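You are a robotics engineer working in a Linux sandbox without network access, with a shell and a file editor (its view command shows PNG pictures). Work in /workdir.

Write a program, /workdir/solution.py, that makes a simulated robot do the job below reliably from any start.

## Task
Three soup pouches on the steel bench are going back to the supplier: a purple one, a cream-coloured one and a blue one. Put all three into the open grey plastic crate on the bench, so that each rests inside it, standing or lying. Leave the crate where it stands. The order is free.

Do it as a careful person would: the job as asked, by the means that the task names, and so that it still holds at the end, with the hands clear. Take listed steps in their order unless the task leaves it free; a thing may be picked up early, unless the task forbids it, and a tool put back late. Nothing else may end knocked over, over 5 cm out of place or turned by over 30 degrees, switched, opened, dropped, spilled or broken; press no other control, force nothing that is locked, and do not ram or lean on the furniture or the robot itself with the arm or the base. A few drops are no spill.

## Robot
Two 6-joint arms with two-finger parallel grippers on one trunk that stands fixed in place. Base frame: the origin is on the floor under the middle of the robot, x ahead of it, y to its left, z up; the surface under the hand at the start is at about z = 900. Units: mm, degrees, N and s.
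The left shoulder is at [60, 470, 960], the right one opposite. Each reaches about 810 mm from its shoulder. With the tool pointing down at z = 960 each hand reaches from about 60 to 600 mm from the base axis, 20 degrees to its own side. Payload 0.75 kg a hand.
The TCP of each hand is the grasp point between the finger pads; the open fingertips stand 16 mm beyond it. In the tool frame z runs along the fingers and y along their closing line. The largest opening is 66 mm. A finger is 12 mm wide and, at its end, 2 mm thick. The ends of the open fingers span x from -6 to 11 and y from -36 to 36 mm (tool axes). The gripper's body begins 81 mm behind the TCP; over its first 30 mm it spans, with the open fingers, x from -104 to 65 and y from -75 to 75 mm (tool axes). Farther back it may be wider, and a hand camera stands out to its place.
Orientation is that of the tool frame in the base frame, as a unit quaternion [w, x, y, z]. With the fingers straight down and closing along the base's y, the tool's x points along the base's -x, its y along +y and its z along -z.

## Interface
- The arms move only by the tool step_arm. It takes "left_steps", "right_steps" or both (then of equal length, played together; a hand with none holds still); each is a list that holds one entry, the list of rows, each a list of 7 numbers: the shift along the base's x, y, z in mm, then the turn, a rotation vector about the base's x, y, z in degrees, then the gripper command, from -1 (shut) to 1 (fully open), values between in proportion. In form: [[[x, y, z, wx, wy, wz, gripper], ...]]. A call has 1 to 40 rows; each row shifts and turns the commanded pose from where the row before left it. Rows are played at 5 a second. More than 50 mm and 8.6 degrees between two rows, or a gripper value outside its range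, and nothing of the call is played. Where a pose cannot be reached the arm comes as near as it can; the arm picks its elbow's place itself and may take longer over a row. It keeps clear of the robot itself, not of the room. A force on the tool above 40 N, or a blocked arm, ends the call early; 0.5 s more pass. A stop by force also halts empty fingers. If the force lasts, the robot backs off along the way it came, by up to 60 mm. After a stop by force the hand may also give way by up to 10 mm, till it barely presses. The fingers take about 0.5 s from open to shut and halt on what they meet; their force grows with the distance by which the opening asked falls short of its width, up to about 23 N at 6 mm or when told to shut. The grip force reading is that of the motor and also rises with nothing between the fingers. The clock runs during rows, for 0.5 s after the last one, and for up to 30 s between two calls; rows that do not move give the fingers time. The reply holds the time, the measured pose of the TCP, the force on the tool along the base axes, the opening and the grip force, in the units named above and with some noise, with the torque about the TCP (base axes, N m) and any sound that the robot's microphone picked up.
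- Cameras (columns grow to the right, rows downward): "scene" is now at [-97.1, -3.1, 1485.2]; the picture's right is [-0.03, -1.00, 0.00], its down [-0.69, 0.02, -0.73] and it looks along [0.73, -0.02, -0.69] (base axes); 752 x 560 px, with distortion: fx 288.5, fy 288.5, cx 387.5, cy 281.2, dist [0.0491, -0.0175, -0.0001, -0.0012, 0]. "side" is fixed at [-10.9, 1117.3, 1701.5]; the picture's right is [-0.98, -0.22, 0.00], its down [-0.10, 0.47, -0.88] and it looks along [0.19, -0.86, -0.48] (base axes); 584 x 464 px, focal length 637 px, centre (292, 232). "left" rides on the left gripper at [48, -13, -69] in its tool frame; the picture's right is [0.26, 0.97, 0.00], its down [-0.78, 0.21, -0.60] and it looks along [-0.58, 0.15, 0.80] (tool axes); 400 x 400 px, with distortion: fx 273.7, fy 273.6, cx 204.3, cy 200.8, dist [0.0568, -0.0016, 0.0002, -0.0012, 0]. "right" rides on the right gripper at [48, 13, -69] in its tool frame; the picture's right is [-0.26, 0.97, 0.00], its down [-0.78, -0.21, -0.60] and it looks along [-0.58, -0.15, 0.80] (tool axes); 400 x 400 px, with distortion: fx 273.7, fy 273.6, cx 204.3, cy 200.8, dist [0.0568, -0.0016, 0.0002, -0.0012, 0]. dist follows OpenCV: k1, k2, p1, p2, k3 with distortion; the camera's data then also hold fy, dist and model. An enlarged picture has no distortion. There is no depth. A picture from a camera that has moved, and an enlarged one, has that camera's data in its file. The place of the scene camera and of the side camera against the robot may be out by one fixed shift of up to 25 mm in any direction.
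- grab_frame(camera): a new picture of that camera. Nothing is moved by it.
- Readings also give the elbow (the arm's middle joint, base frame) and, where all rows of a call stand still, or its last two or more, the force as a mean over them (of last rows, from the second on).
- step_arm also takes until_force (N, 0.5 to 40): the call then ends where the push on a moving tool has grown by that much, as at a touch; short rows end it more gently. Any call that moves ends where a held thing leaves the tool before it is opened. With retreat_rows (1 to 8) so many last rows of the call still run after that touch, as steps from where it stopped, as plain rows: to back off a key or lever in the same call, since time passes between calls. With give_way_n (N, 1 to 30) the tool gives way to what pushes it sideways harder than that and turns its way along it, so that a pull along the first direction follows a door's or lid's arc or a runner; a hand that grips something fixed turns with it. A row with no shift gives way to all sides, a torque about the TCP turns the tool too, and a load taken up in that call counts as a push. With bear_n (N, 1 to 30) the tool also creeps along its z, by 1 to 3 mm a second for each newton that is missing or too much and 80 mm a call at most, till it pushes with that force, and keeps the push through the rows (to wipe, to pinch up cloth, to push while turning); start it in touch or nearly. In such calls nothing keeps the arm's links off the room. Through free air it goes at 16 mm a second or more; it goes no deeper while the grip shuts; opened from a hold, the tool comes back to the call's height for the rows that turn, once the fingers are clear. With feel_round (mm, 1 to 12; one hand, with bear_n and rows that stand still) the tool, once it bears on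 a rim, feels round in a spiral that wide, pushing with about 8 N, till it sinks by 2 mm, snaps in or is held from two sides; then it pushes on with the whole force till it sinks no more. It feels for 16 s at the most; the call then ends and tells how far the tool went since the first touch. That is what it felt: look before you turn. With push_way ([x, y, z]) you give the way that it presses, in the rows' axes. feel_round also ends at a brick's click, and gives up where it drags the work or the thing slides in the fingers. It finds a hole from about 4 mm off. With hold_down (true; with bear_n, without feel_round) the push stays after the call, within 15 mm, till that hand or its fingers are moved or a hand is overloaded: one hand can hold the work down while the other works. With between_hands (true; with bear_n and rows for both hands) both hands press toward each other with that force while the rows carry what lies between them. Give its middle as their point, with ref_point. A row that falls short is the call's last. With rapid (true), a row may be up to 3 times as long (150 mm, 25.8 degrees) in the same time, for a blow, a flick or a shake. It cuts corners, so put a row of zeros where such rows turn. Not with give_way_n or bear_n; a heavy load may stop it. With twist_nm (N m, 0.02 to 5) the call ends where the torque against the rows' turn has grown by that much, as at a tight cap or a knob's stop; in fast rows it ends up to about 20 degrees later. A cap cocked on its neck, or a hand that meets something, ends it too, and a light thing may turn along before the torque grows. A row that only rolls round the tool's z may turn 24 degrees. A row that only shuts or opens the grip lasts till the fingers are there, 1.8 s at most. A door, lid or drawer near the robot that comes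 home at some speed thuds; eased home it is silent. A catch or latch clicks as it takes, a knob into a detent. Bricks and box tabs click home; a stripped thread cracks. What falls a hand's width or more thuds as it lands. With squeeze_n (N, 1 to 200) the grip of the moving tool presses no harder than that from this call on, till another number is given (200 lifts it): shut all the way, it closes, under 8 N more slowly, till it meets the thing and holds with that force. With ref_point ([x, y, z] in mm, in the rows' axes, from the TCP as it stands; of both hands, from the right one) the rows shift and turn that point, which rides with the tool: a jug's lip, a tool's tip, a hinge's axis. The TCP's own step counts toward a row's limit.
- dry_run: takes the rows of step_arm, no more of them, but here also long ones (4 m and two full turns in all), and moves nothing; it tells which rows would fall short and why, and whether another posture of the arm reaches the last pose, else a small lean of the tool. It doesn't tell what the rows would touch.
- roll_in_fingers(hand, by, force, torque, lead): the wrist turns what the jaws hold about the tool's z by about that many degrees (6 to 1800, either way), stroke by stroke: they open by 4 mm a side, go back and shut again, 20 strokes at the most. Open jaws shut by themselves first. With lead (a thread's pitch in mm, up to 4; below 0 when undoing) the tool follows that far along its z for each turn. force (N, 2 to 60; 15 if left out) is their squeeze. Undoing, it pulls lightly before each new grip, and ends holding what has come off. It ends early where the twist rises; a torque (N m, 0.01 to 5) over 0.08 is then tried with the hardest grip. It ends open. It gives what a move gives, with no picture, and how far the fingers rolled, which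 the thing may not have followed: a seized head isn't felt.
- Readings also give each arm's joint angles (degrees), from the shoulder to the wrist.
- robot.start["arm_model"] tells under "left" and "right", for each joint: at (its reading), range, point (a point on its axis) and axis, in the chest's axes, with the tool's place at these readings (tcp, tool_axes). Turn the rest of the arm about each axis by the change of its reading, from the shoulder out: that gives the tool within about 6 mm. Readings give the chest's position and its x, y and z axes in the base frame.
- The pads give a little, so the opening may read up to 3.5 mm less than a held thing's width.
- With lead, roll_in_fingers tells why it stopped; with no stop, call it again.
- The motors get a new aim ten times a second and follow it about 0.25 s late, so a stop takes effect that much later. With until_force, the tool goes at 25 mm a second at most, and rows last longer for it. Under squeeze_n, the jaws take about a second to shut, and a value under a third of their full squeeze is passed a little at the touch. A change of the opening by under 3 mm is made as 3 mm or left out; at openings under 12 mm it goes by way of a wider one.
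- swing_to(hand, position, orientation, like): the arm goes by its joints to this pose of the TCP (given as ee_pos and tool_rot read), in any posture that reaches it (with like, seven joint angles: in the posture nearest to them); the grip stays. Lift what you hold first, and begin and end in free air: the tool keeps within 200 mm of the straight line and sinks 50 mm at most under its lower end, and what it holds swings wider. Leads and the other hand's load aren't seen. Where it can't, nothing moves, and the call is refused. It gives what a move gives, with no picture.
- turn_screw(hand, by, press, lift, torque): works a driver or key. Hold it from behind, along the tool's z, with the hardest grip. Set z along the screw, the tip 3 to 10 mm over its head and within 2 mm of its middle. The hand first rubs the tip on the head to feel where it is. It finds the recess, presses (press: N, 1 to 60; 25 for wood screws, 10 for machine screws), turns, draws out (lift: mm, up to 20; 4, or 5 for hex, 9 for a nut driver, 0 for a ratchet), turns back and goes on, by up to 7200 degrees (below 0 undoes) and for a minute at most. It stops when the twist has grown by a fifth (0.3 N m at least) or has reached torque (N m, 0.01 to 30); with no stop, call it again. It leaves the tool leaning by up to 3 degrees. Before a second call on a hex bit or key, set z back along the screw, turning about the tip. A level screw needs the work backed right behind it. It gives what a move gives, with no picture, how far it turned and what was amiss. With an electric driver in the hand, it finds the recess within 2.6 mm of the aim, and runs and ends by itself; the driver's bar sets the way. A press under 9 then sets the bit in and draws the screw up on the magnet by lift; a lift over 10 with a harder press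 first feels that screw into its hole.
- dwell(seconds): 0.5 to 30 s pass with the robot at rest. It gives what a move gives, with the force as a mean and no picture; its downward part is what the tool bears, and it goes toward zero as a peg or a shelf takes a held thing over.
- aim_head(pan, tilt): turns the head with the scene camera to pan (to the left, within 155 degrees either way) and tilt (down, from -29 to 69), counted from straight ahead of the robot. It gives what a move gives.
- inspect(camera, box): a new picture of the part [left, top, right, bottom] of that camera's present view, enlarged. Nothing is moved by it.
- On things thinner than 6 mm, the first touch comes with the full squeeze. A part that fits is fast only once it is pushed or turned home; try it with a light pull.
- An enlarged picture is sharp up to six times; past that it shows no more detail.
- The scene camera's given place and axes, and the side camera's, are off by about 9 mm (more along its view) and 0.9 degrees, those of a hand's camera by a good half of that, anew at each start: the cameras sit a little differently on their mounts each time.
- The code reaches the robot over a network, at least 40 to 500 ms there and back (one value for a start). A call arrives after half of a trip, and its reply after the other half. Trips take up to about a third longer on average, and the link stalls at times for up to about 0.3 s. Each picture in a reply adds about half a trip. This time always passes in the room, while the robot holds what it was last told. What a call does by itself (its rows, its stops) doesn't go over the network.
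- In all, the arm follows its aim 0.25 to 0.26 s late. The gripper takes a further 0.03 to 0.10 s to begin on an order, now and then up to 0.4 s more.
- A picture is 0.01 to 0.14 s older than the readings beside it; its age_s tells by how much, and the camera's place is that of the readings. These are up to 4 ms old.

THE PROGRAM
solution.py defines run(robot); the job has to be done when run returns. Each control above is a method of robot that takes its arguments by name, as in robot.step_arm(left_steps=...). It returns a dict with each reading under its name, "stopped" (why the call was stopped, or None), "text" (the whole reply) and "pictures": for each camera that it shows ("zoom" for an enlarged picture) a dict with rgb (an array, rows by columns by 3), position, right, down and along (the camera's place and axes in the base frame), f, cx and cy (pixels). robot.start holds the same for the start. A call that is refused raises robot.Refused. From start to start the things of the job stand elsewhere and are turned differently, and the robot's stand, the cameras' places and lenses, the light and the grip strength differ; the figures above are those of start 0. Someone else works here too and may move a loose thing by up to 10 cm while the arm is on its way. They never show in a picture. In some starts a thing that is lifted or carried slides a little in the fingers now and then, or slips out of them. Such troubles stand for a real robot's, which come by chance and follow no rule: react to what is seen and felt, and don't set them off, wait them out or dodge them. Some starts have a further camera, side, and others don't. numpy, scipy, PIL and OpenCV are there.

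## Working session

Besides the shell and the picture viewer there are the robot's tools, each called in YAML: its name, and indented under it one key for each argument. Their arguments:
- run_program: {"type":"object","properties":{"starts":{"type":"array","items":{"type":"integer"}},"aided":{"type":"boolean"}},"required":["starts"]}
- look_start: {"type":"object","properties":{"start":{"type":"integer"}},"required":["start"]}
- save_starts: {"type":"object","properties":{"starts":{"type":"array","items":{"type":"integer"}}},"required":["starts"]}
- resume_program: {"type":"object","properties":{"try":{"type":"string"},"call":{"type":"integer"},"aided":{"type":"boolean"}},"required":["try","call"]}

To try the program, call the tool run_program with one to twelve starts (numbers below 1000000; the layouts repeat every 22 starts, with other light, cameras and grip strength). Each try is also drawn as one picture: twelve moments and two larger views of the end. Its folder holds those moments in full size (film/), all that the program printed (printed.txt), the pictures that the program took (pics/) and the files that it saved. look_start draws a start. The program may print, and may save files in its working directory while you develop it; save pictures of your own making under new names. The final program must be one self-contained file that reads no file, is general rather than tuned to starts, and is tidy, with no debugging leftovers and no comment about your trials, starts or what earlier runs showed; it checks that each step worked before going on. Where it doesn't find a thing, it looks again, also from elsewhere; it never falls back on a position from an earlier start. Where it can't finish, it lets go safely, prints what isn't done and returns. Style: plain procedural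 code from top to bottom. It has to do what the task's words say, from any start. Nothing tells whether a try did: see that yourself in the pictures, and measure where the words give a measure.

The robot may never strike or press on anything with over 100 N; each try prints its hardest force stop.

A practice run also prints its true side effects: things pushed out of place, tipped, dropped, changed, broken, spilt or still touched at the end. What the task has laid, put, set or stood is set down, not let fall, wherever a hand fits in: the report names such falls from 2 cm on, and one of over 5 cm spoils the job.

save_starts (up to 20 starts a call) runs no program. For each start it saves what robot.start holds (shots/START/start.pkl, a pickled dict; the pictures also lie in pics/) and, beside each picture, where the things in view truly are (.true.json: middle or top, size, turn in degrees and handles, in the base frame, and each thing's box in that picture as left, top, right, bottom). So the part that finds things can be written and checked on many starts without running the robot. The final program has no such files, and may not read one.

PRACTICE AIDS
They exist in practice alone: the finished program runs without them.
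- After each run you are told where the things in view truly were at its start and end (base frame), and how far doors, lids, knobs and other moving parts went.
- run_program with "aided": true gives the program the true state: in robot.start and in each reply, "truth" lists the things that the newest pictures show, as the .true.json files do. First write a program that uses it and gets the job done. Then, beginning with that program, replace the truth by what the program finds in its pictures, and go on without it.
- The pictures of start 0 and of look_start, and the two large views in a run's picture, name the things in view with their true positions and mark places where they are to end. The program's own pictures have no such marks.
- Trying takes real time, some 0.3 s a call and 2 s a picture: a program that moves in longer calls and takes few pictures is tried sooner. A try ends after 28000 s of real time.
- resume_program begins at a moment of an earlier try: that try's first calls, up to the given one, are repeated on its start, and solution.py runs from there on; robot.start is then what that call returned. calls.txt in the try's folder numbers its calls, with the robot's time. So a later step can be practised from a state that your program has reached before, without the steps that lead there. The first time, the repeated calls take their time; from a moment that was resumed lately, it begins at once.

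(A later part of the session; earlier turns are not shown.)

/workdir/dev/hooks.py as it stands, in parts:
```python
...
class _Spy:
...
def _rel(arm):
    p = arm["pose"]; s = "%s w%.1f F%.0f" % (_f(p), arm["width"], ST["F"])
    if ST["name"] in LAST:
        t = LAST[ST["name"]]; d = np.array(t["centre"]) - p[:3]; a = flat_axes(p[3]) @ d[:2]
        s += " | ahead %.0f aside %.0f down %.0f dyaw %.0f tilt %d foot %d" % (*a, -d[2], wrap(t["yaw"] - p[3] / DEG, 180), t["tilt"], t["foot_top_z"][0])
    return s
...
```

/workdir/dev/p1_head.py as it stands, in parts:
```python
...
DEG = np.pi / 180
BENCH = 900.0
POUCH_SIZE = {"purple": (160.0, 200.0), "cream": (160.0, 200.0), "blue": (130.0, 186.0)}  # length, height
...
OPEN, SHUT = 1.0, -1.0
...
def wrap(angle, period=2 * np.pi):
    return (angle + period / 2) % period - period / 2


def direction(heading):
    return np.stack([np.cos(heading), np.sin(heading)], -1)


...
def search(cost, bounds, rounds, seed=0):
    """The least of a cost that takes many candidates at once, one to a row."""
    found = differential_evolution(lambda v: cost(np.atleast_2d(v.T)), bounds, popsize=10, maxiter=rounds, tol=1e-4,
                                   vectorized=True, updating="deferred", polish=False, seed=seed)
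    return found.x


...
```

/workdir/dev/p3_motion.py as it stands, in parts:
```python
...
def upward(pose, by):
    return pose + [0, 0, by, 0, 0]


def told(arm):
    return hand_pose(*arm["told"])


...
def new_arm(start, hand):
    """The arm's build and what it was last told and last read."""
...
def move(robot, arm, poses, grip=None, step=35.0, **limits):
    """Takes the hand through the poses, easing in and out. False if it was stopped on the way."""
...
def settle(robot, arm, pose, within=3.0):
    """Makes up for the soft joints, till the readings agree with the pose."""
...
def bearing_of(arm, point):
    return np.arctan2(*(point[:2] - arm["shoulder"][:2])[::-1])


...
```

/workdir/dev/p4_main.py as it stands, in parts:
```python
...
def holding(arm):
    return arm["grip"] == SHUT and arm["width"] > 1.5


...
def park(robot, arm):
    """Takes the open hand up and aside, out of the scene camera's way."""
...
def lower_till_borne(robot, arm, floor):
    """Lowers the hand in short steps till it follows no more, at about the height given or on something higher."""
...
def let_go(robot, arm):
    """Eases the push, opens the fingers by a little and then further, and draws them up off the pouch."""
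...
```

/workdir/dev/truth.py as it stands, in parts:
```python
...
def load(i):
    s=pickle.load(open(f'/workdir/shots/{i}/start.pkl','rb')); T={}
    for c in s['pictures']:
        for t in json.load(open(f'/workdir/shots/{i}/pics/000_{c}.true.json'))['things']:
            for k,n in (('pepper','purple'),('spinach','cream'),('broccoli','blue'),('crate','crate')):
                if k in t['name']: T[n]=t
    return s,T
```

```bash
cd /workdir && cat > dev/wid.py <<'P'
import sys,glob,re,os
for d in sys.argv[1:]:
    f=d+'/trace.txt' if os.path.exists(d+'/trace.txt') else d+'/printed.txt'
    out=[];last=None
    for l in open(f):
        m=re.match(r't(\d+)\s+(\w+)\s+(\w*)',l); w=re.search(r' w([\d.]+) ',l)
        if 'STOP' in l: out.append('STOP' if 'force' in l else 'LOST')
        if not(m and w): continue
        w=float(w.group(1)); t=int(m.group(1))
        if m.group(2)=='shut': out.append('| %s %.1f'%(m.group(3)[0],w)); last=w; t0=t
        elif last is not None and m.group(2) in('lift','way','descend','held') and abs(w-last)>0.55: out.append('%.1f@%d'%(w,t-t0)); last=w
    print(d[5:],' '.join(out))
P
python3 dev/wid.py runs/00[89]* runs/010*; grep -n -i -E 'left the tool|w0\.0|lost' runs/00[3-7]*/printed.txt | cut -c1-200 | head
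```

```text
008_start2 | b 15.8 14.8@7 | p 12.2 11.5@19 | c 14.4 12.2@19
008_start5 | p 15.1 | c 12.5
009_start11 | p 12.5 STOP STOP STOP STOP STOP STOP | b 13.9 | c 13.4
009_start12 | b 16.0 14.4@5 12.5@20 | p 13.7 LOST 0.0@4 | p 13.3 12.5@1 11.8@12 | c 12.5 11.0@12 9.9@17
009_start6 | b 12.0 | p 12.5 | c 12.5
009_start7 | p 14.0 | b 14.3 | c 14.6
009_start8 | b 12.6 | p 13.6 | c 12.2
009_start9 | b 14.0 | p 13.2 | c 13.2
010_start13 | b 13.3 | p 13.3 | c 14.4
010_start14 | b 14.3 13.7@22 | p 15.5 14.9@11 | c 12.2
010_start15 | b 11.7 | p 12.0 11.0@10 | c 12.2
010_start16 | b 14.5 LOST 0.0@5 | p 14.2 7.6@1 | c 11.2 10.2@7
010_start17 | b 14.9 | p 14.7 | c 10.9 STOP
010_start18 | b 14.6 | p 14.0 | c 13.7
010_start19 | b 14.4 | p 16.0 | p 15.2 | c 13.6
010_start20 | p 12.5 11.7@10 | b 13.8 13.1@9 | c 13.6
010_start21 | p 12.2 11.2@4 9.3@10 | b 12.8 7.0@1 | b 12.8 12.2@7 | c 12.2 11.5@4 10.9@7
010_start23 | b 15.1 | p 14.5 13.9@5 12.8@23 | c 12.2 LOST 0.0@5
010_start25 | p 14.4 | b 16.0 | c 14.0 12.4@1
010_start26 | b 11.5 | p 11.0 | p 11.8 10.8@10 | c 11.5 4.8@2 | c 11.5
runs/003_start0/printed.txt:46:   t 11.6 [ 365.1 -429.  1123.4] z [ 0.674 -0.181 -0.716] y [ 0.246  0.969 -0.014] F [-1.9, -3.5, -4.4] T [0.17, -0.25, 0.18] w 0.0 18.1 q [24.4, -32.8, 0.0, 118.6, -30.
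runs/007_start26/printed.txt:11:      STOP stopped in row 7 (left hand): the held thing left the tool; the commanded pose is now the measured one
runs/007_start26/printed.txt:24:      STOP stopped in row 8 (left hand): the held thing left the tool; the commanded pose is now the measured one
runs/007_start26/printed.txt:26:   LOST
runs/007_start26/printed.txt:27:    lost     t99 (423 119 1152 -15 31) told (422 121 1154 -15 31) w 65.8 | ahead 17 aside -3 down 152 dyaw -6 tilt 0 900.0 F 15
```

```bash
cd /workdir && cat runs/010_start16/calls.txt | sed -n 18,30p | cut -c1-200; python3 - <<'P'
import pickle,numpy as np
s=pickle.load(open('shots/0/start.pkl','rb'))
m=s['arm_model']['left']
for k,v in m.items(): print(k,np.round(v,1).tolist())
L=pickle.load(open('runs/010_start23/log.pkl','rb'))
print(L[-1]['truth']['cream'])
P
ls runs/010_start23/pics | tail -12
```

```text
18 56.4 s step_arm
19 58.4 s step_arm
20 60.2 s step_arm
21 63.4 s step_arm
22 65.1 s step_arm
23 67.0 s step_arm
24 68.4 s step_arm
25 70.3 s step_arm
26 73.5 s step_arm
27 73.7 s grab_frame
28 74.0 s inspect
29 76.7 s inspect
30 77.3 s inspect
at [-0.1, -19.2, 0.0, 90.8, 0.0, 109.0, 0.2]
range [[-175.0, 175.0], [-104.0, 70.0], [0.0, 0.0], [2.0, 178.0], [-175.0, 175.0], [-105.0, 126.0], [-175.0, 175.0]]
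point [[60.0, 470.0, -48.0], [60.0, 470.0, 0.0], [60.0, 470.0, 0.0], [17.5, 469.9, 302.9], [207.3, 470.3, 366.0], [302.2, 470.5, 397.5], [301.2, 470.4, 292.8]]
axis [[0.0, 0.0, -1.0], [-0.0, 1.0, 0.0], [0.0, 0.0, 0.0], [-0.0, 1.0, 0.0], [-0.9, -0.0, -0.3], [-0.0, 1.0, -0.0], [0.0, 0.0, 1.0]]
113_scene.json
113_scene.png
114_zoom.json
114_zoom.png
115_zoom.json
115_zoom.png
116_zoom.json
116_zoom.png
117_zoom.json
117_zoom.png
118_zoom.json
118_zoom.pngTraceback (most recent call last):
  File "<stdin>", line 4, in <module>
    return _wrapfunc(a, 'round', decimals=decimals, out=out)
    return _wrapit(obj, method, *args, **kwds)
    result = getattr(arr, method)(*args, **kwds)
numpy._core._exceptions._UFuncOutputCastingError: Cannot cast ufunc 'multiply' output from dtype('float64') to dtype('bool') with casting rule 'same_kind'
```

```bash
cd /workdir && sed -n 1,27p runs/007_start26/printed.txt | cut -c1-150; python3 - <<'P'
import pickle,numpy as np
L=pickle.load(open('runs/010_start23/log.pkl','rb'))
print(L[-1]['truth']['cream'])
for e in L[-7:]:
    if e['tag']=='check': print(e['name'],np.round(e['place'][:3]),np.round(np.degrees(e['place'][3:])),e['score'])
P
grep -E 'check|world' runs/010_start16/trace.txt | sed -n 6,11p | cut -c1-150
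```

```text
blue
    look     t15 (282 399 1133 -44 1) told (285 398 1130 -44 0) w 66.0 | ahead 63 aside 0 down 140 dyaw -0 tilt 0 900.0 F 4
    pre      t19 (332 352 1104 -44 19) told (331 352 1112 -44 20) w 66.0 | ahead -5 aside 0 down 111 dyaw 0 tilt 0 900.0 F 9
    down     t21 (332 352 1053 -44 19) told (331 352 1056 -44 20) w 66.0 | ahead -6 aside -0 down 60 dyaw 0 tilt 0 900.0 F 12
    shut     t23 (332 352 1052 -44 19) told (331 352 1056 -44 20) w 10.3 | ahead -6 aside -4 down 59 dyaw -0 tilt 1 900.0 F 10
    lift     t30 (330 352 1079 -44 19) told (332 352 1086 -44 20) w 10.3 | ahead -6 aside -5 down 59 dyaw -0 tilt 1 927.0 F 15
    way0     t35 (356 223 1292 -28 42) told (355 224 1298 -28 42) w 10.1 | ahead 2 aside -14 down 59 dyaw -2 tilt 12 1128.0 F 24
    way1     t38 (378 82 1294 -33 54) told (376 83 1306 -33 56) w 10.1 | ahead 4 aside -15 down 60 dyaw -2 tilt 14 1127.0 F 28
    way2     t41 (399 -61 1240 -41 68) told (398 -59 1256 -42 70) w 10.1 | ahead 7 aside -15 down 60 dyaw -2 tilt 15 1073.0 F 11
    over     t42 (398 -61 1243 -42 68) told (397 -57 1260 -42 70) w 10.1 | ahead 6 aside -15 down 60 dyaw -1 tilt 15 1075.0 F 28
      STOP stopped in row 7 (left hand): the held thing left the tool; the commanded pose is now the measured one
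    low      t45 (405 -61 1219 -42 65) told (405 -61 1219 -42 65) w 0.0 | ahead 180 aside -56 down 286 dyaw 46 tilt 95 885.0 F 13
      steps 14.6/885/10 12.5/885/11 8.7/885/10 11.4/885/9 7.9/885/8 7.4/885/7 7.7/885/6 8.8/885/6 7.4/885/6 6.9/885/5
    touch    t57 (406 -62 1126 -42 64) told (405 -61 1139 -42 65) w 0.0 | ahead 178 aside -57 down 193 dyaw 46 tilt 95 885.0 F 22
    ajar     t59 (405 -62 1128 -42 64) told (405 -61 1144 -42 65) w 10.1 | ahead 179 aside -55 down 195 dyaw 46 tilt 95 885.0 F 8
    open     t61 (405 -62 1129 -42 64) told (405 -61 1144 -42 65) w 43.0 | ahead 179 aside -56 down 196 dyaw 46 tilt 95 885.0 F 6
    up       t64 (385 -40 1235 -42 58) told (386 -44 1229 -42 58) w 43.0 | ahead 208 aside -59 down 302 dyaw 46 tilt 95 885.0 F 29
purple
    look     t80 (334 183 1150 -16 1) told (335 178 1140 -17 0) w 66.0 | ahead 97 aside -25 down 150 dyaw -1 tilt 0 900.0 F 23
    pre      t84 (426 128 1121 -17 21) told (430 125 1106 -17 20) w 66.0 | ahead -7 aside 1 down 121 dyaw -0 tilt 0 900.0 F 8
    down     t86 (430 125 1047 -17 19) told (430 125 1050 -17 20) w 66.0 | ahead -11 aside 3 down 47 dyaw -0 tilt 0 900.0 F 22
    shut     t88 (430 127 1046 -17 19) told (430 125 1050 -17 20) w 16.3 | ahead -12 aside -8 down 45 dyaw 1 tilt 4 899.0 F 19
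    lift     t95 (425 132 1095 -17 19) told (426 129 1100 -17 20) w 3.8 | ahead -11 aside -15 down 94 dyaw -0 tilt 2 900.0 F 12
      STOP stopped in row 8 (left hand): the held thing left the tool; the commanded pose is now the measured one
    way0     t97 (422 121 1154 -15 31) told (422 121 1154 -15 31) w 0.0 | ahead 18 aside -4 down 154 dyaw -6 tilt 0 900.0 F 10
   LOST
    lost     t99 (423 119 1152 -15 31) told (422 121 1154 -15 31) w 65.8 | ahead 17 aside -3 down 152 dyaw -6 tilt 0 900.0 F 15
{'name': 'spinach soup pouch', 'centre': [293.0, -522.0, 916.0], 'size': [160.0, 57.0, 200.0], 'yaw': 120.0, 'tilt': 99, 'foot_top_z': [872.0, 960.0]}
purple [370. -61. 912.] [-80.   0.   0.] 0.9523462912211144
cream [ 355. -498.  900.] [94.  0.  0.] 0.24898602205968573
cream [ 378. -474.  929.] [296.   0.  95.] 0.9982860675648798
blue [468. -34. 912.] [-60.   0.   0.] 0.6986069219906477
blue [627. -60. 900.] [116.   0.   0.] 0.4109385484381458
t54   check   blue s0.72 (407 377 900 48 0) err(5 -8 0 -4) tilt0
t74   check   purple s0.49 (364 218 900 27 0) err(-8 -13 0 2) tilt0
t74   check   purple s0.50 (363 217 900 26 0) err(-9 -14 0 1) tilt0
t74   check   cream s0.70 (283 -330 900 148 0) err(-20 0 0 -3) tilt0
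t74   check   cream s0.70 (283 -330 900 147 0) err(-20 0 0 -4) tilt0
t74   check   blue s0.12 (430 354 900 55 0) err(78 -181 77 50) tilt99
```

```bash
cd /workdir && python3 - <<'P'
from PIL import Image
a=Image.open('runs/010_start23/pics/113_scene.png').crop((150,100,700,420)); b=Image.open('runs/010_start16/pics/027_scene.png').crop((0,100,550,420))
im=Image.new('RGB',(1100,320)); im.paste(a,(0,0)); im.paste(b,(550,0)); im.save('pics/m.png')
P
```

```text
Traceback (most recent call last):
  File "<stdin>", line 2, in <module>
FileNotFoundError: [Errno 2] No such file or directory: 'runs/010_start16/pics/027_scene.png'
```

View /workdir/pics/m.png

```text
The path /workdir/pics/m.png does not exist. Please provide a valid path.
```

```bash
cd /workdir && ls runs/010_start16/pics | grep png | sed -n 8,16p | tr '\n' ' '; python3 - <<'P'
from PIL import Image
import glob
a=Image.open('runs/010_start23/pics/113_scene.png').crop((200,100,750,420))
f=[x for x in sorted(glob.glob('runs/010_start16/pics/*_scene.png')) if int(x.split('/')[-1][:3])>24][0]
b=Image.open(f).crop((0,100,550,420))
c=Image.open('runs/010_start23/pics/116_zoom.png').resize((550,410))
im=Image.new('RGB',(1100,730)); im.paste(a,(0,0)); im.paste(b,(550,0)); im.paste(c,(0,320))
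im.paste(Image.open(sorted(glob.glob('runs/010_start16/film/*'))[-1]).resize((550,410)),(550,320)); im.save('pics/m.png')
P
```

```text
008_zoom.png 010_zoom.png 013_scene.png 014_zoom.png 017_left.png 021_scene.png 022_zoom.png 035_scene.png 036_zoom.png 
```

View /workdir/pics/m.png

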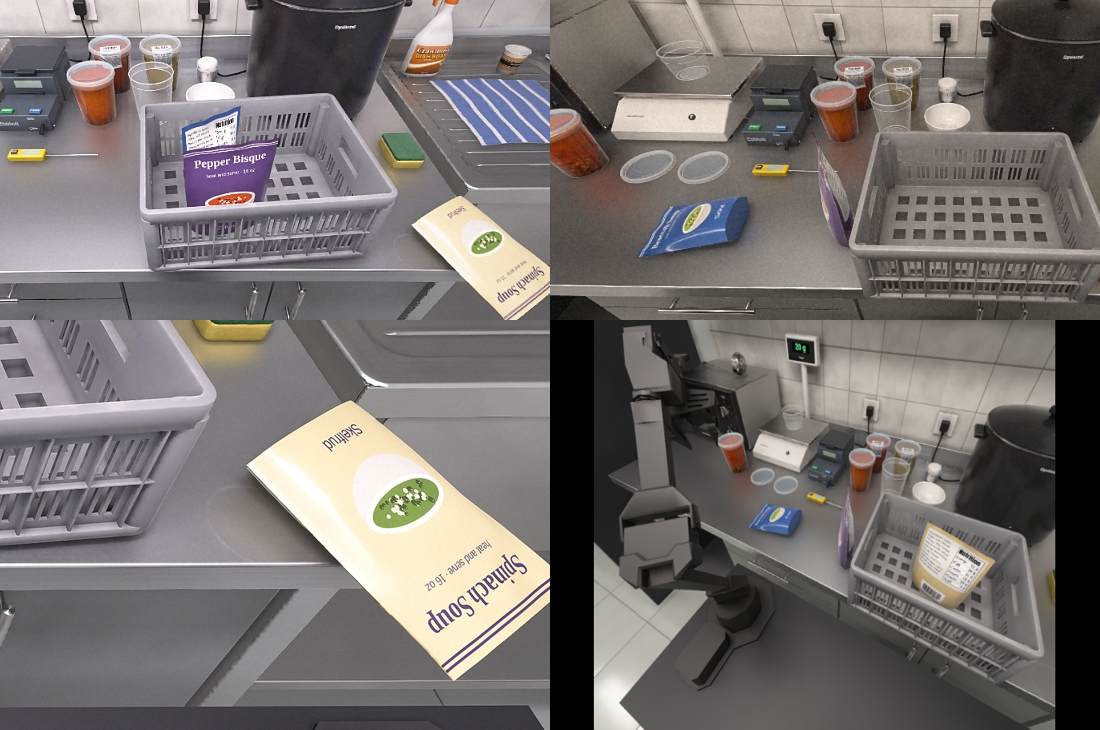

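```bash
cd /workdir && sed -n 24,36p runs/010_start16/calls.txt | tr '\n' ';'; cat > solution.py <<'P'
def run(robot):
    r = robot.dwell(seconds=1)
    print(r["time"], r["left_gripper_width"])
P
```

```text
24 68.4 s step_arm;25 70.3 s step_arm;26 73.5 s step_arm;27 73.7 s grab_frame;28 74.0 s inspect;29 76.7 s inspect;30 77.3 s inspect;31 84.2 s inspect;32 84.8 s inspect;33 89.7 s inspect;34 96.0 s step_arm;35 96.1 s grab_frame;36 112.9 s step_arm;
```

resume_program:
  try: "010_start16"
  call: 33
  aided: true

```text
start 16: the program ran to its end; ended at 92 s after 1 calls; force stops 0; side effects: broccoli pouch was dropped, not set down; broccoli soup pouch was let fall 14 cm into its place; picture: runs/011_start16/film.png
truly, at the start (base frame, mm): pepper bisque pouch middle [372.0, 231.0, 1000.0], turned -155.0 degrees; returns crate middle [340.0, -50.0, 985.0], turned -90.0 degrees; spinach soup pouch middle [303.0, -330.0, 1000.0], turned -29.0 degrees; broccoli soup pouch middle [402.0, 385.0, 993.0], turned 52.0 degrees; thermometer key middle [530.0, 470.0, 919.0], slid to -0.0 (shut 0.0, open 2.0); sponge middle [528.0, -440.0, 916.0]; probe thermometer middle [530.0, 380.0, 909.0], turned -90.0 degrees; tub lid middle [545.0, 620.0, 904.0], turned -90.0 degrees; printer switch middle [620.0, 430.0, 918.0], turned to -24.0 degrees (shut -24.0, open 24.0); feed key middle [649.0, 445.0, 954.0], slid to -0.0 (shut 0.0, open 2.0); print key middle [649.0, 515.0, 954.0], slid to -0.0 (shut 0.0, open 2.0); soup kettle heat dial middle [618.0, -270.0, 952.0], turned to 140.0 degrees (shut 210.0, open 0.0)
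truly, at the end (base frame, mm): pepper bisque pouch middle [372.0, 231.0, 1000.0], turned -155.0 degrees; returns crate middle [340.0, -50.0, 985.0], turned -90.0 degrees; spinach soup pouch middle [303.0, -330.0, 1000.0], turned -29.0 degrees; broccoli soup pouch middle [352.0, 535.0, 916.0], turned 5.0 degrees
truly, parts that move: thermometer key slides from 0 (shut) to 2 (open) mm: -0 at the start, -0 to -0 on the way, -0 at the end; printer switch turns from -24 (shut) to 24 (open) degrees: -24 at the start, -24 to -24 on the way, -24 at the end; feed key slides from 0 (shut) to 2 (open) mm: -0 at the start, -0 to -0 on the way, -0 at the end; print key slides from 0 (shut) to 2 (open) mm: -0 at the start, -0 to -0 on the way, -0 at the end; soup kettle heat dial turns from 210 (shut) to 0 (open) degrees: 140 at the start, 140 to 140 on the way, 140 at the end; top bench drawer unit drawer slides from 0 (shut) to 635 (open) mm: 0 at the start, 0 to 0 on the way, 0 at the end; shop scale tare button slides from 0 (shut) to 2 (open) mm: -0 at the start, -0 to -0 on the way, -0 at the end
91.5 66.0
```

```bash
cd /workdir/dev && cat > x_grip.py <<'P'
def note(*a, **k): pass
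def run(robot):
    robot = _Spy(robot)
    arm = new_arm(robot.start, "left"); park(robot, arm); robot.grab_frame(camera="scene")
    for name, depth, off, sq in CASES:
        t = LAST[name]; ST["name"] = name
        if t["tilt"] > 20: print(name, "lying"); continue
        h = t["yaw"] * DEG; h = h if abs(wrap(h - bearing_of(arm, np.array(t["centre"])))) < np.pi / 2 else wrap(h + np.pi)
        pick = np.array([*(np.array(t["centre"][:2]) + off * direction(h)), BENCH + POUCH_SIZE[name][1] - depth, h, 20 * DEG])
        above = upward(pick, depth + 18)
        move(robot, arm, [upward(above, 30), above], OPEN); settle(robot, arm, above)
        d = np.array(LAST[name]["centre"][:2]) + off * direction(h) - arm["pose"][:2]
        move(robot, arm, [told(arm) + pick - above], step=20); settle(robot, arm, pick, 4)
        move(robot, arm, [told(arm)], SHUT, squeeze_n=sq); move(robot, arm, [told(arm)], SHUT)
        print("CASE", name, depth, off, sq, _rel(arm)); w = arm["width"]; t0 = ST["t"]; ev = []
        base = upward(pick, 55)
        for k in range(N):
            move(robot, arm, [base + np.array([*(direction(h) * (-25 if k % 2 else 5)), 25 * (k % 2), 0, 0])], step=20)
            if k == 0: print("   lifted", _rel(arm))
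            if abs(arm["width"] - w) > 0.45: ev.append("%.1f@%.0f" % (arm["width"], ST["t"] - t0)); w = arm["width"]
            if w < 6 or LAST[name]["foot_top_z"][0] < 903: break
        print("  ", " ".join(ev), "| end %.0f" % (ST["t"] - t0), _rel(arm))
        if holding(arm): lower_till_borne(robot, arm, pick[2] + 20)
        let_go(robot, arm); robot.grab_frame(camera="scene")
P
cat > bx.sh <<'P'
#!/bin/bash
# usage: bx.sh exp.py 'extra python'
cd /workdir; cat dev/p1_head.py dev/p2_vision.py dev/p3_motion.py dev/p4_main.py dev/hooks.py dev/$1 > solution.py; echo "$2" >> solution.py
P
chmod +x bx.sh; ./bx.sh x_grip.py 'N=24; CASES=[("blue",42,4,200),("purple",60,-12,200),("blue",60,-12,200),("purple",60,-12,12),("blue",42,4,200)]'
```

```text
(no output)
```

run_program:
  starts: [16,12,21]
  aided: true

```text
start 16: the program ran to its end; ended at 325 s after 209 calls; force stops 1, the hardest at 47 N; side effects: broccoli pouch is still touched; picture: runs/012_start16/film.png
truly, at the start (base frame, mm): pepper bisque pouch middle [372.0, 231.0, 1000.0], turned -155.0 degrees; returns crate middle [340.0, -50.0, 985.0], turned -90.0 degrees; spinach soup pouch middle [303.0, -330.0, 1000.0], turned -29.0 degrees; broccoli soup pouch middle [402.0, 385.0, 993.0], turned 52.0 degrees; thermometer key middle [530.0, 470.0, 919.0], slid to -0.0 (shut 0.0, open 2.0); sponge middle [528.0, -440.0, 916.0]; probe thermometer middle [530.0, 380.0, 909.0], turned -90.0 degrees; tub lid middle [545.0, 620.0, 904.0], turned -90.0 degrees; printer switch middle [620.0, 430.0, 918.0], turned to -24.0 degrees (shut -24.0, open 24.0); feed key middle [649.0, 445.0, 954.0], slid to -0.0 (shut 0.0, open 2.0); print key middle [649.0, 515.0, 954.0],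 slid to -0.0 (shut 0.0, open 2.0); soup kettle heat dial middle [618.0, -270.0, 952.0], turned to 140.0 degrees (shut 210.0, open 0.0)
truly, at the end (base frame, mm): pepper bisque pouch middle [258.0, 181.0, 1000.0], turned -169.0 degrees; returns crate middle [342.0, -53.0, 985.0], turned -90.0 degrees; spinach soup pouch middle [303.0, -330.0, 1000.0], turned -29.0 degrees; broccoli soup pouch middle [154.0, 329.0, 890.0], turned 115.0 degrees; sponge middle [528.0, -440.0, 916.0]; probe thermometer middle [530.0, 380.0, 909.0], turned -90.0 degrees; thermometer key middle [530.0, 470.0, 919.0], slid to -0.0 (shut 0.0, open 2.0); tub lid middle [700.0, 300.0, 1030.0], turned -80.0 degrees; printer switch middle [620.0, 430.0, 918.0], turned to -24.0 degrees (shut -24.0, open 24.0); feed key middle [649.0, 445.0, 954.0], slid to -0.0 (shut 0.0, open 2.0); carrot ginger soup tub middle [700.0, 300.0, 966.0], turned -80.0 degrees; soup kettle heat dial middle [618.0, -270.0, 952.0], turned to 140.0 degrees (shut 210.0, open 0.0); print key middle [649.0, 515.0, 954.0], slid to -0.0 (shut 0.0, open 2.0)
truly, parts that move: thermometer key slides from 0 (shut) to 2 (open) mm: -0 at the start, -0 to -0 on the way, -0 at the end; printer switch turns from -24 (shut) to 24 (open) degrees: -24 at the start, -24 to -24 on the way, -24 at the end; feed key slides from 0 (shut) to 2 (open) mm: -0 at the start, -0 to -0 on the way, -0 at the end; print key slides from 0 (shut) to 2 (open) mm: -0 at the start, -0 to -0 on the way, -0 at the end; soup kettle heat dial turns from 210 (shut) to 0 (open) degrees: 140 at the start, 140 to 140 on the way, 140 at the end; top bench drawer unit drawer slides from 0 (shut) to 635 (open) mm: 0 at the start, 0 to 0 on the way, 0 at the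 end
CASE blue 42 4 200 (403 388 1041 52 20) w14.9 F0 | ahead -3 aside -1 down 48 dyaw -0 tilt 0 foot 900
   lifted (405 391 1094 52 20) w14.9 F0 | ahead -3 aside -0 down 49 dyaw 0 tilt 1 foot 952
   14.2@27 | end 36 (389 368 1116 52 20) w13.9 F0 | ahead -5 aside 0 down 53 dyaw 0 tilt 1 foot 969
CASE purple 60 -12 200 (359 225 1039 25 20) w19.1 F0 | ahead 14 aside -1 down 39 dyaw 0 tilt 0 foot 900
   lifted (362 226 1088 25 20) w19.1 F0 | ahead 2 aside -2 down 44 dyaw 1 tilt 16 foot 925
   17.8@6 | end 35 (338 214 1111 25 20) w17.8 F0 | ahead 1 aside -2 down 50 dyaw 2 tilt 17 foot 942
CASE blue 60 -12 200 (377 355 1028 52 20) w18.5 F0 | ahead 11 aside 0 down 35 dyaw 0 tilt 1 foot 900
   lifted (379 356 1075 52 20) w18.5 F0 | ahead 5 aside -0 down 38 dyaw 1 tilt 11 foot 934
   17.2@19 15.5@31 | end 35 (362 334 1099 52 20) w15.5 F0 | ahead 2 aside 1 down 48 dyaw 1 tilt 13 foot 945
CASE purple 60 -12 12 (294 194 1059 16 22) w15.8 F0 | ahead 11 aside -2 down 59 dyaw -1 tilt 0 foot 900
   lifted (296 193 1093 15 20) w15.2 F0 | ahead -4 aside -2 down 62 dyaw 0 tilt 15 foot 914
   15.2@2 | end 36 (269 184 1111 15 19) w15.2 F0 | ahead -3 aside -1 down 62 dyaw 0 tilt 13 foot 933
CASE blue 42 4 200 (353 323 1045 42 20) w14.2 F0 | ahead -3 aside -1 down 52 dyaw 0 tilt 1 foot 900
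   lifted (357 322 1097 42 20) w14.2 F0 | ahead -4 aside -2 down 51 dyaw 0 tilt 2 foot 952
   13.2@9 11.6@15 0.0@34 | end 34 (360 321 1100 42 20) w0.0 F0 | ahead -145 aside 141 down 209 dyaw 74 tilt 122 foot 809

start 12: the program ran to its end; ended at 294 s after 176 calls; force stops 0; side effects: broccoli pouch on the floor; picture: runs/012_start12/film.png
truly, at the start (base frame, mm): pepper bisque pouch middle [484.0, 263.0, 1000.0], turned -14.0 degrees; returns crate middle [438.0, -21.0, 985.0], turned 95.0 degrees; spinach soup pouch middle [444.0, -398.0, 1000.0], turned 122.0 degrees; broccoli soup pouch middle [378.0, 359.0, 993.0], turned 5.0 degrees; thermometer key middle [630.0, 520.0, 919.0], slid to -0.0 (shut 0.0, open 2.0); probe thermometer middle [630.0, 430.0, 909.0], turned -90.0 degrees; sponge middle [628.0, -390.0, 916.0]
truly, at the end (base frame, mm): pepper bisque pouch middle [372.0, 291.0, 1000.0], turned -15.0 degrees; returns crate middle [438.0, -21.0, 985.0], turned 95.0 degrees; spinach soup pouch middle [444.0, -398.0, 1000.0], turned 122.0 degrees; broccoli soup pouch middle [-293.0, 700.0, 16.0], turned 30.0 degrees; probe thermometer middle [630.0, 430.0, 909.0], turned -90.0 degrees; sponge middle [628.0, -390.0, 916.0]; thermometer key middle [630.0, 520.0, 919.0], slid to -0.0 (shut 0.0, open 2.0); tub lid middle [800.0, 350.0, 1030.0], turned -80.0 degrees
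truly, parts that move: thermometer key slides from 0 (shut) to 2 (open) mm: -0 at the start, -0 to -0 on the way, -0 at the end; printer switch turns from -24 (shut) to 24 (open) degrees: -24 at the start, -24 to -24 on the way, -24 at the end; feed key slides from 0 (shut) to 2 (open) mm: -0 at the start, -0 to -0 on the way, -0 at the end; print key slides from 0 (shut) to 2 (open) mm: -0 at the start, -0 to -0 on the way, -0 at the end; top bench drawer unit drawer slides from 0 (shut) to 635 (open) mm: 0 at the start, 0 to 0 on the way, 0 at the end
CASE blue 42 4 200 (381 359 1040 5 19) w16.0 F0 | ahead -4 aside 2 down 47 dyaw 0 tilt 1 foot 900
   lifted (384 360 1094 5 19) w16.0 F0 | ahead -4 aside 2 down 47 dyaw 0 tilt 1 foot 953
   14.8@23 | end 39 (359 356 1109 5 18) w14.8 F0 | ahead -5 aside 3 down 50 dyaw 0 tilt 1 foot 964
CASE purple 60 -12 200 (471 267 1042 -14 18) w18.6 F0 | ahead 12 aside 2 down 41 dyaw -1 tilt 2 foot 899
   lifted (475 265 1086 -14 19) w18.6 F0 | ahead 11 aside 3 down 42 dyaw 0 tilt 3 foot 940
   17.5@35 | end 38 (455 269 1099 -14 18) w17.5 F0 | ahead 3 aside 3 down 49 dyaw 0 tilt 14 foot 934
CASE blue 60 -12 200 (340 359 1027 4 20) w19.4 F0 | ahead 13 aside 2 down 34 dyaw 0 tilt 1 foot 899
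   lifted (342 358 1076 4 20) w19.4 F0 | ahead 12 aside 3 down 34 dyaw 0 tilt 1 foot 948
   18.6@10 17.5@32 | end 38 (317 355 1093 4 18) w17.5 F0 | ahead 4 aside 5 down 44 dyaw 1 tilt 14 foot 942
CASE purple 60 -12 12 (425 284 1044 -11 19) w19.4 F0 | ahead 12 aside 2 down 44 dyaw -1 tilt 0 foot 900
   lifted (428 283 1087 -11 19) w19.0 F0 | ahead -2 aside 2 down 49 dyaw -0 tilt 19 foot 918
    | end 39 (405 287 1103 -11 18) w19.0 F0 | ahead -1 aside 4 down 48 dyaw 1 tilt 18 foot 935
blue lying

start 21: the program ran to its end; ended at 219 s after 139 calls; force stops 0; side effects: none; picture: runs/012_start21/film.png
truly, at the start (base frame, mm): pepper bisque pouch middle [402.0, 316.0, 1000.0], turned -16.0 degrees; returns crate middle [435.0, -21.0, 985.0], turned 91.0 degrees; spinach soup pouch middle [439.0, -275.0, 1000.0], turned 0.0 degrees; broccoli soup pouch middle [454.0, 440.0, 993.0], turned 161.0 degrees; thermometer key middle [580.0, 470.0, 919.0], slid to -0.0 (shut 0.0, open 2.0); sponge middle [578.0, -440.0, 916.0]; probe thermometer middle [580.0, 380.0, 909.0], turned -90.0 degrees; tub lid middle [595.0, 620.0, 904.0], turned -90.0 degrees; printer switch middle [670.0, 430.0, 918.0], turned to -24.0 degrees (shut -24.0, open 24.0); feed key middle [699.0, 445.0, 954.0], slid to -0.0 (shut 0.0, open 2.0)
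truly, at the end (base frame, mm): pepper bisque pouch middle [319.0, 329.0, 1000.0], turned -13.0 degrees; returns crate middle [435.0, -21.0, 985.0], turned 91.0 degrees; spinach soup pouch middle [439.0, -275.0, 1000.0], turned 0.0 degrees; broccoli soup pouch middle [419.0, 458.0, 993.0], turned 162.0 degrees; thermometer key middle [580.0, 470.0, 919.0], slid to -0.0 (shut 0.0, open 2.0); probe thermometer middle [580.0, 380.0, 909.0], turned -90.0 degrees; feed key middle [699.0, 445.0, 954.0], slid to -0.0 (shut 0.0, open 2.0); printer switch middle [670.0, 430.0, 918.0], turned to -24.0 degrees (shut -24.0, open 24.0); tub lid middle [595.0, 620.0, 904.0], turned -90.0 degrees; print key middle [699.0, 515.0, 954.0], slid to -0.0 (shut 0.0, open 2.0); sponge middle [578.0, -440.0, 916.0]; tub lid middle [750.0, 300.0, 1030.0], turned -80.0 degrees; carrot ginger soup tub middle [750.0, 300.0, 966.0], turned -80.0 degrees; top bench drawer unit drawer middle [591.0, 505.0, 766.0], slid to 0.0 (shut 0.0, open 635.0); shop scale tare button middle [726.0, 690.0, 964.0], slid to -0.0 (shut 0.0, open 2.0); tub lid middle [595.0, 760.0, 904.0], turned -90.0 degrees
truly, parts that move: thermometer key slides from 0 (shut) to 2 (open) mm: -0 at the start, -0 to -0 on the way, -0 at the end; printer switch turns from -24 (shut) to 24 (open) degrees: -24 at the start, -24 to -24 on the way, -24 at the end; feed key slides from 0 (shut) to 2 (open) mm: -0 at the start, -0 to -0 on the way, -0 at the end; print key slides from 0 (shut) to 2 (open) mm: -0 at the start, -0 to -0 on the way, -0 at the end; top bench drawer unit drawer slides from 0 (shut) to 635 (open) mm: 0 at the start, 0 to 0 on the way, 0 at the end; shop scale tare button slides from 0 (shut) to 2 (open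) mm: -0 at the start, -0 to -0 on the way, -0 at the end
CASE blue 42 4 200 (456 439 1041 -19 19) w14.7 F0 | ahead -2 aside 0 down 48 dyaw -0 tilt 1 foot 900
   lifted (460 437 1097 -19 20) w0.0 F0 | ahead -15 aside 4 down 104 dyaw 0 tilt 0 foot 900
   0.0@2 | end 2 (460 437 1097 -19 20) w0.0 F0 | ahead -15 aside 4 down 104 dyaw 0 tilt 0 foot 900
CASE purple 60 -12 200 (389 320 1041 -16 20) w17.3 F0 | ahead 13 aside -2 down 41 dyaw 1 tilt 0 foot 900
   lifted (392 319 1093 -16 20) w17.3 F0 | ahead 6 aside -2 down 44 dyaw -0 tilt 10 foot 936
   16.3@21 | end 33 (369 325 1108 -16 18) w16.3 F0 | ahead 1 aside -3 down 49 dyaw 0 tilt 16 foot 941
CASE blue 60 -12 200 (435 450 1026 -19 20) w18.6 F0 | ahead 13 aside -1 down 33 dyaw -0 tilt 0 foot 900
   lifted (437 449 1079 -19 20) w18.6 F0 | ahead 13 aside -1 down 33 dyaw 0 tilt 0 foot 953
    | end 34 (415 458 1095 -19 18) w18.6 F0 | ahead 11 aside -2 down 33 dyaw -0 tilt 2 foot 966
CASE purple 60 -12 12 (337 333 1039 -9 20) w19.8 F0 | ahead 11 aside -1 down 39 dyaw 1 tilt 1 foot 900
   lifted (340 332 1097 -9 20) w4.5 F0 | ahead -20 aside -5 down 97 dyaw -2 tilt 1 foot 900
   4.5@2 | end 2 (340 332 1097 -9 20) w4.5 F0 | ahead -20 aside -5 down 97 dyaw -2 tilt 1 foot 900
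CASE blue 42 4 200 (426 453 1041 -18 20) w14.4 F0 | ahead -4 aside 0 down 48 dyaw -0 tilt 0 foot 900
   lifted (428 452 1095 -18 20) w3.2 F0 | ahead -13 aside 1 down 91 dyaw -0 tilt 1 foot 911
   3.2@2 | end 2 (428 452 1095 -18 20) w3.2 F0 | ahead -13 aside 1 down 91 dyaw -0 tilt 1 foot 911
```

```bash
cd /workdir/dev && cat > x_grip.py <<'P'
def note(*a, **k): pass
def run(robot):
    robot = _Spy(robot)
    arm = new_arm(robot.start, "left"); park(robot, arm); robot.grab_frame(camera="scene")
    name = "blue"; ST["name"] = name; home = np.array(LAST[name]["centre"][:2]); res = {c: [] for c in CASES}
    h0 = LAST[name]["yaw"] * DEG; h0 = h0 if abs(wrap(h0 - bearing_of(arm, home))) < np.pi / 2 else wrap(h0 + np.pi)
    for case in CASES * CYCLES:
        depth, off, sq = case; t = LAST[name]
        if t["tilt"] > 20: break
        h = h0 + wrap(t["yaw"] * DEG - h0, np.pi)
        pick = np.array([*(np.array(t["centre"][:2]) + off * direction(h)), BENCH + POUCH_SIZE[name][1] - depth, h, 20 * DEG])
        above = upward(pick, depth + 18)
        move(robot, arm, [upward(above, 20), above], OPEN); settle(robot, arm, above)
        move(robot, arm, [told(arm) + pick - above], step=20); settle(robot, arm, pick, 4)
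        move(robot, arm, [told(arm)], SHUT, squeeze_n=sq); move(robot, arm, [told(arm)], SHUT)
        w = w0 = arm["width"]; t0 = ST["t"]; ev = []
        base = np.array([*(home + off * direction(h0)), pick[2] + 55, h0, 20 * DEG])
        for k in range(N):
            move(robot, arm, [upward(base, 22 * (k % 2))], step=20)
            if w - arm["width"] > 0.45:
                ev.append(("%.1f" % (w - arm["width"])) if w - arm["width"] < 4.5 else "L%d" % k); w = arm["width"]
            if w0 - w > 3.2: break
        res[case].append("%.0f:" % w0 + ",".join(ev))
        if holding(arm) and LAST[name]["foot_top_z"][0] > 903: lower_till_borne(robot, arm, pick[2] + 20)
        let_go(robot, arm); robot.grab_frame(camera="scene")
    for c in CASES: print(c, " ".join(res[c]))
P
./bx.sh x_grip.py 'N=25; CYCLES=5; CASES=[(42,4,200),(58,4,200),(50,4,12)]'
```

```text
(no output)
```

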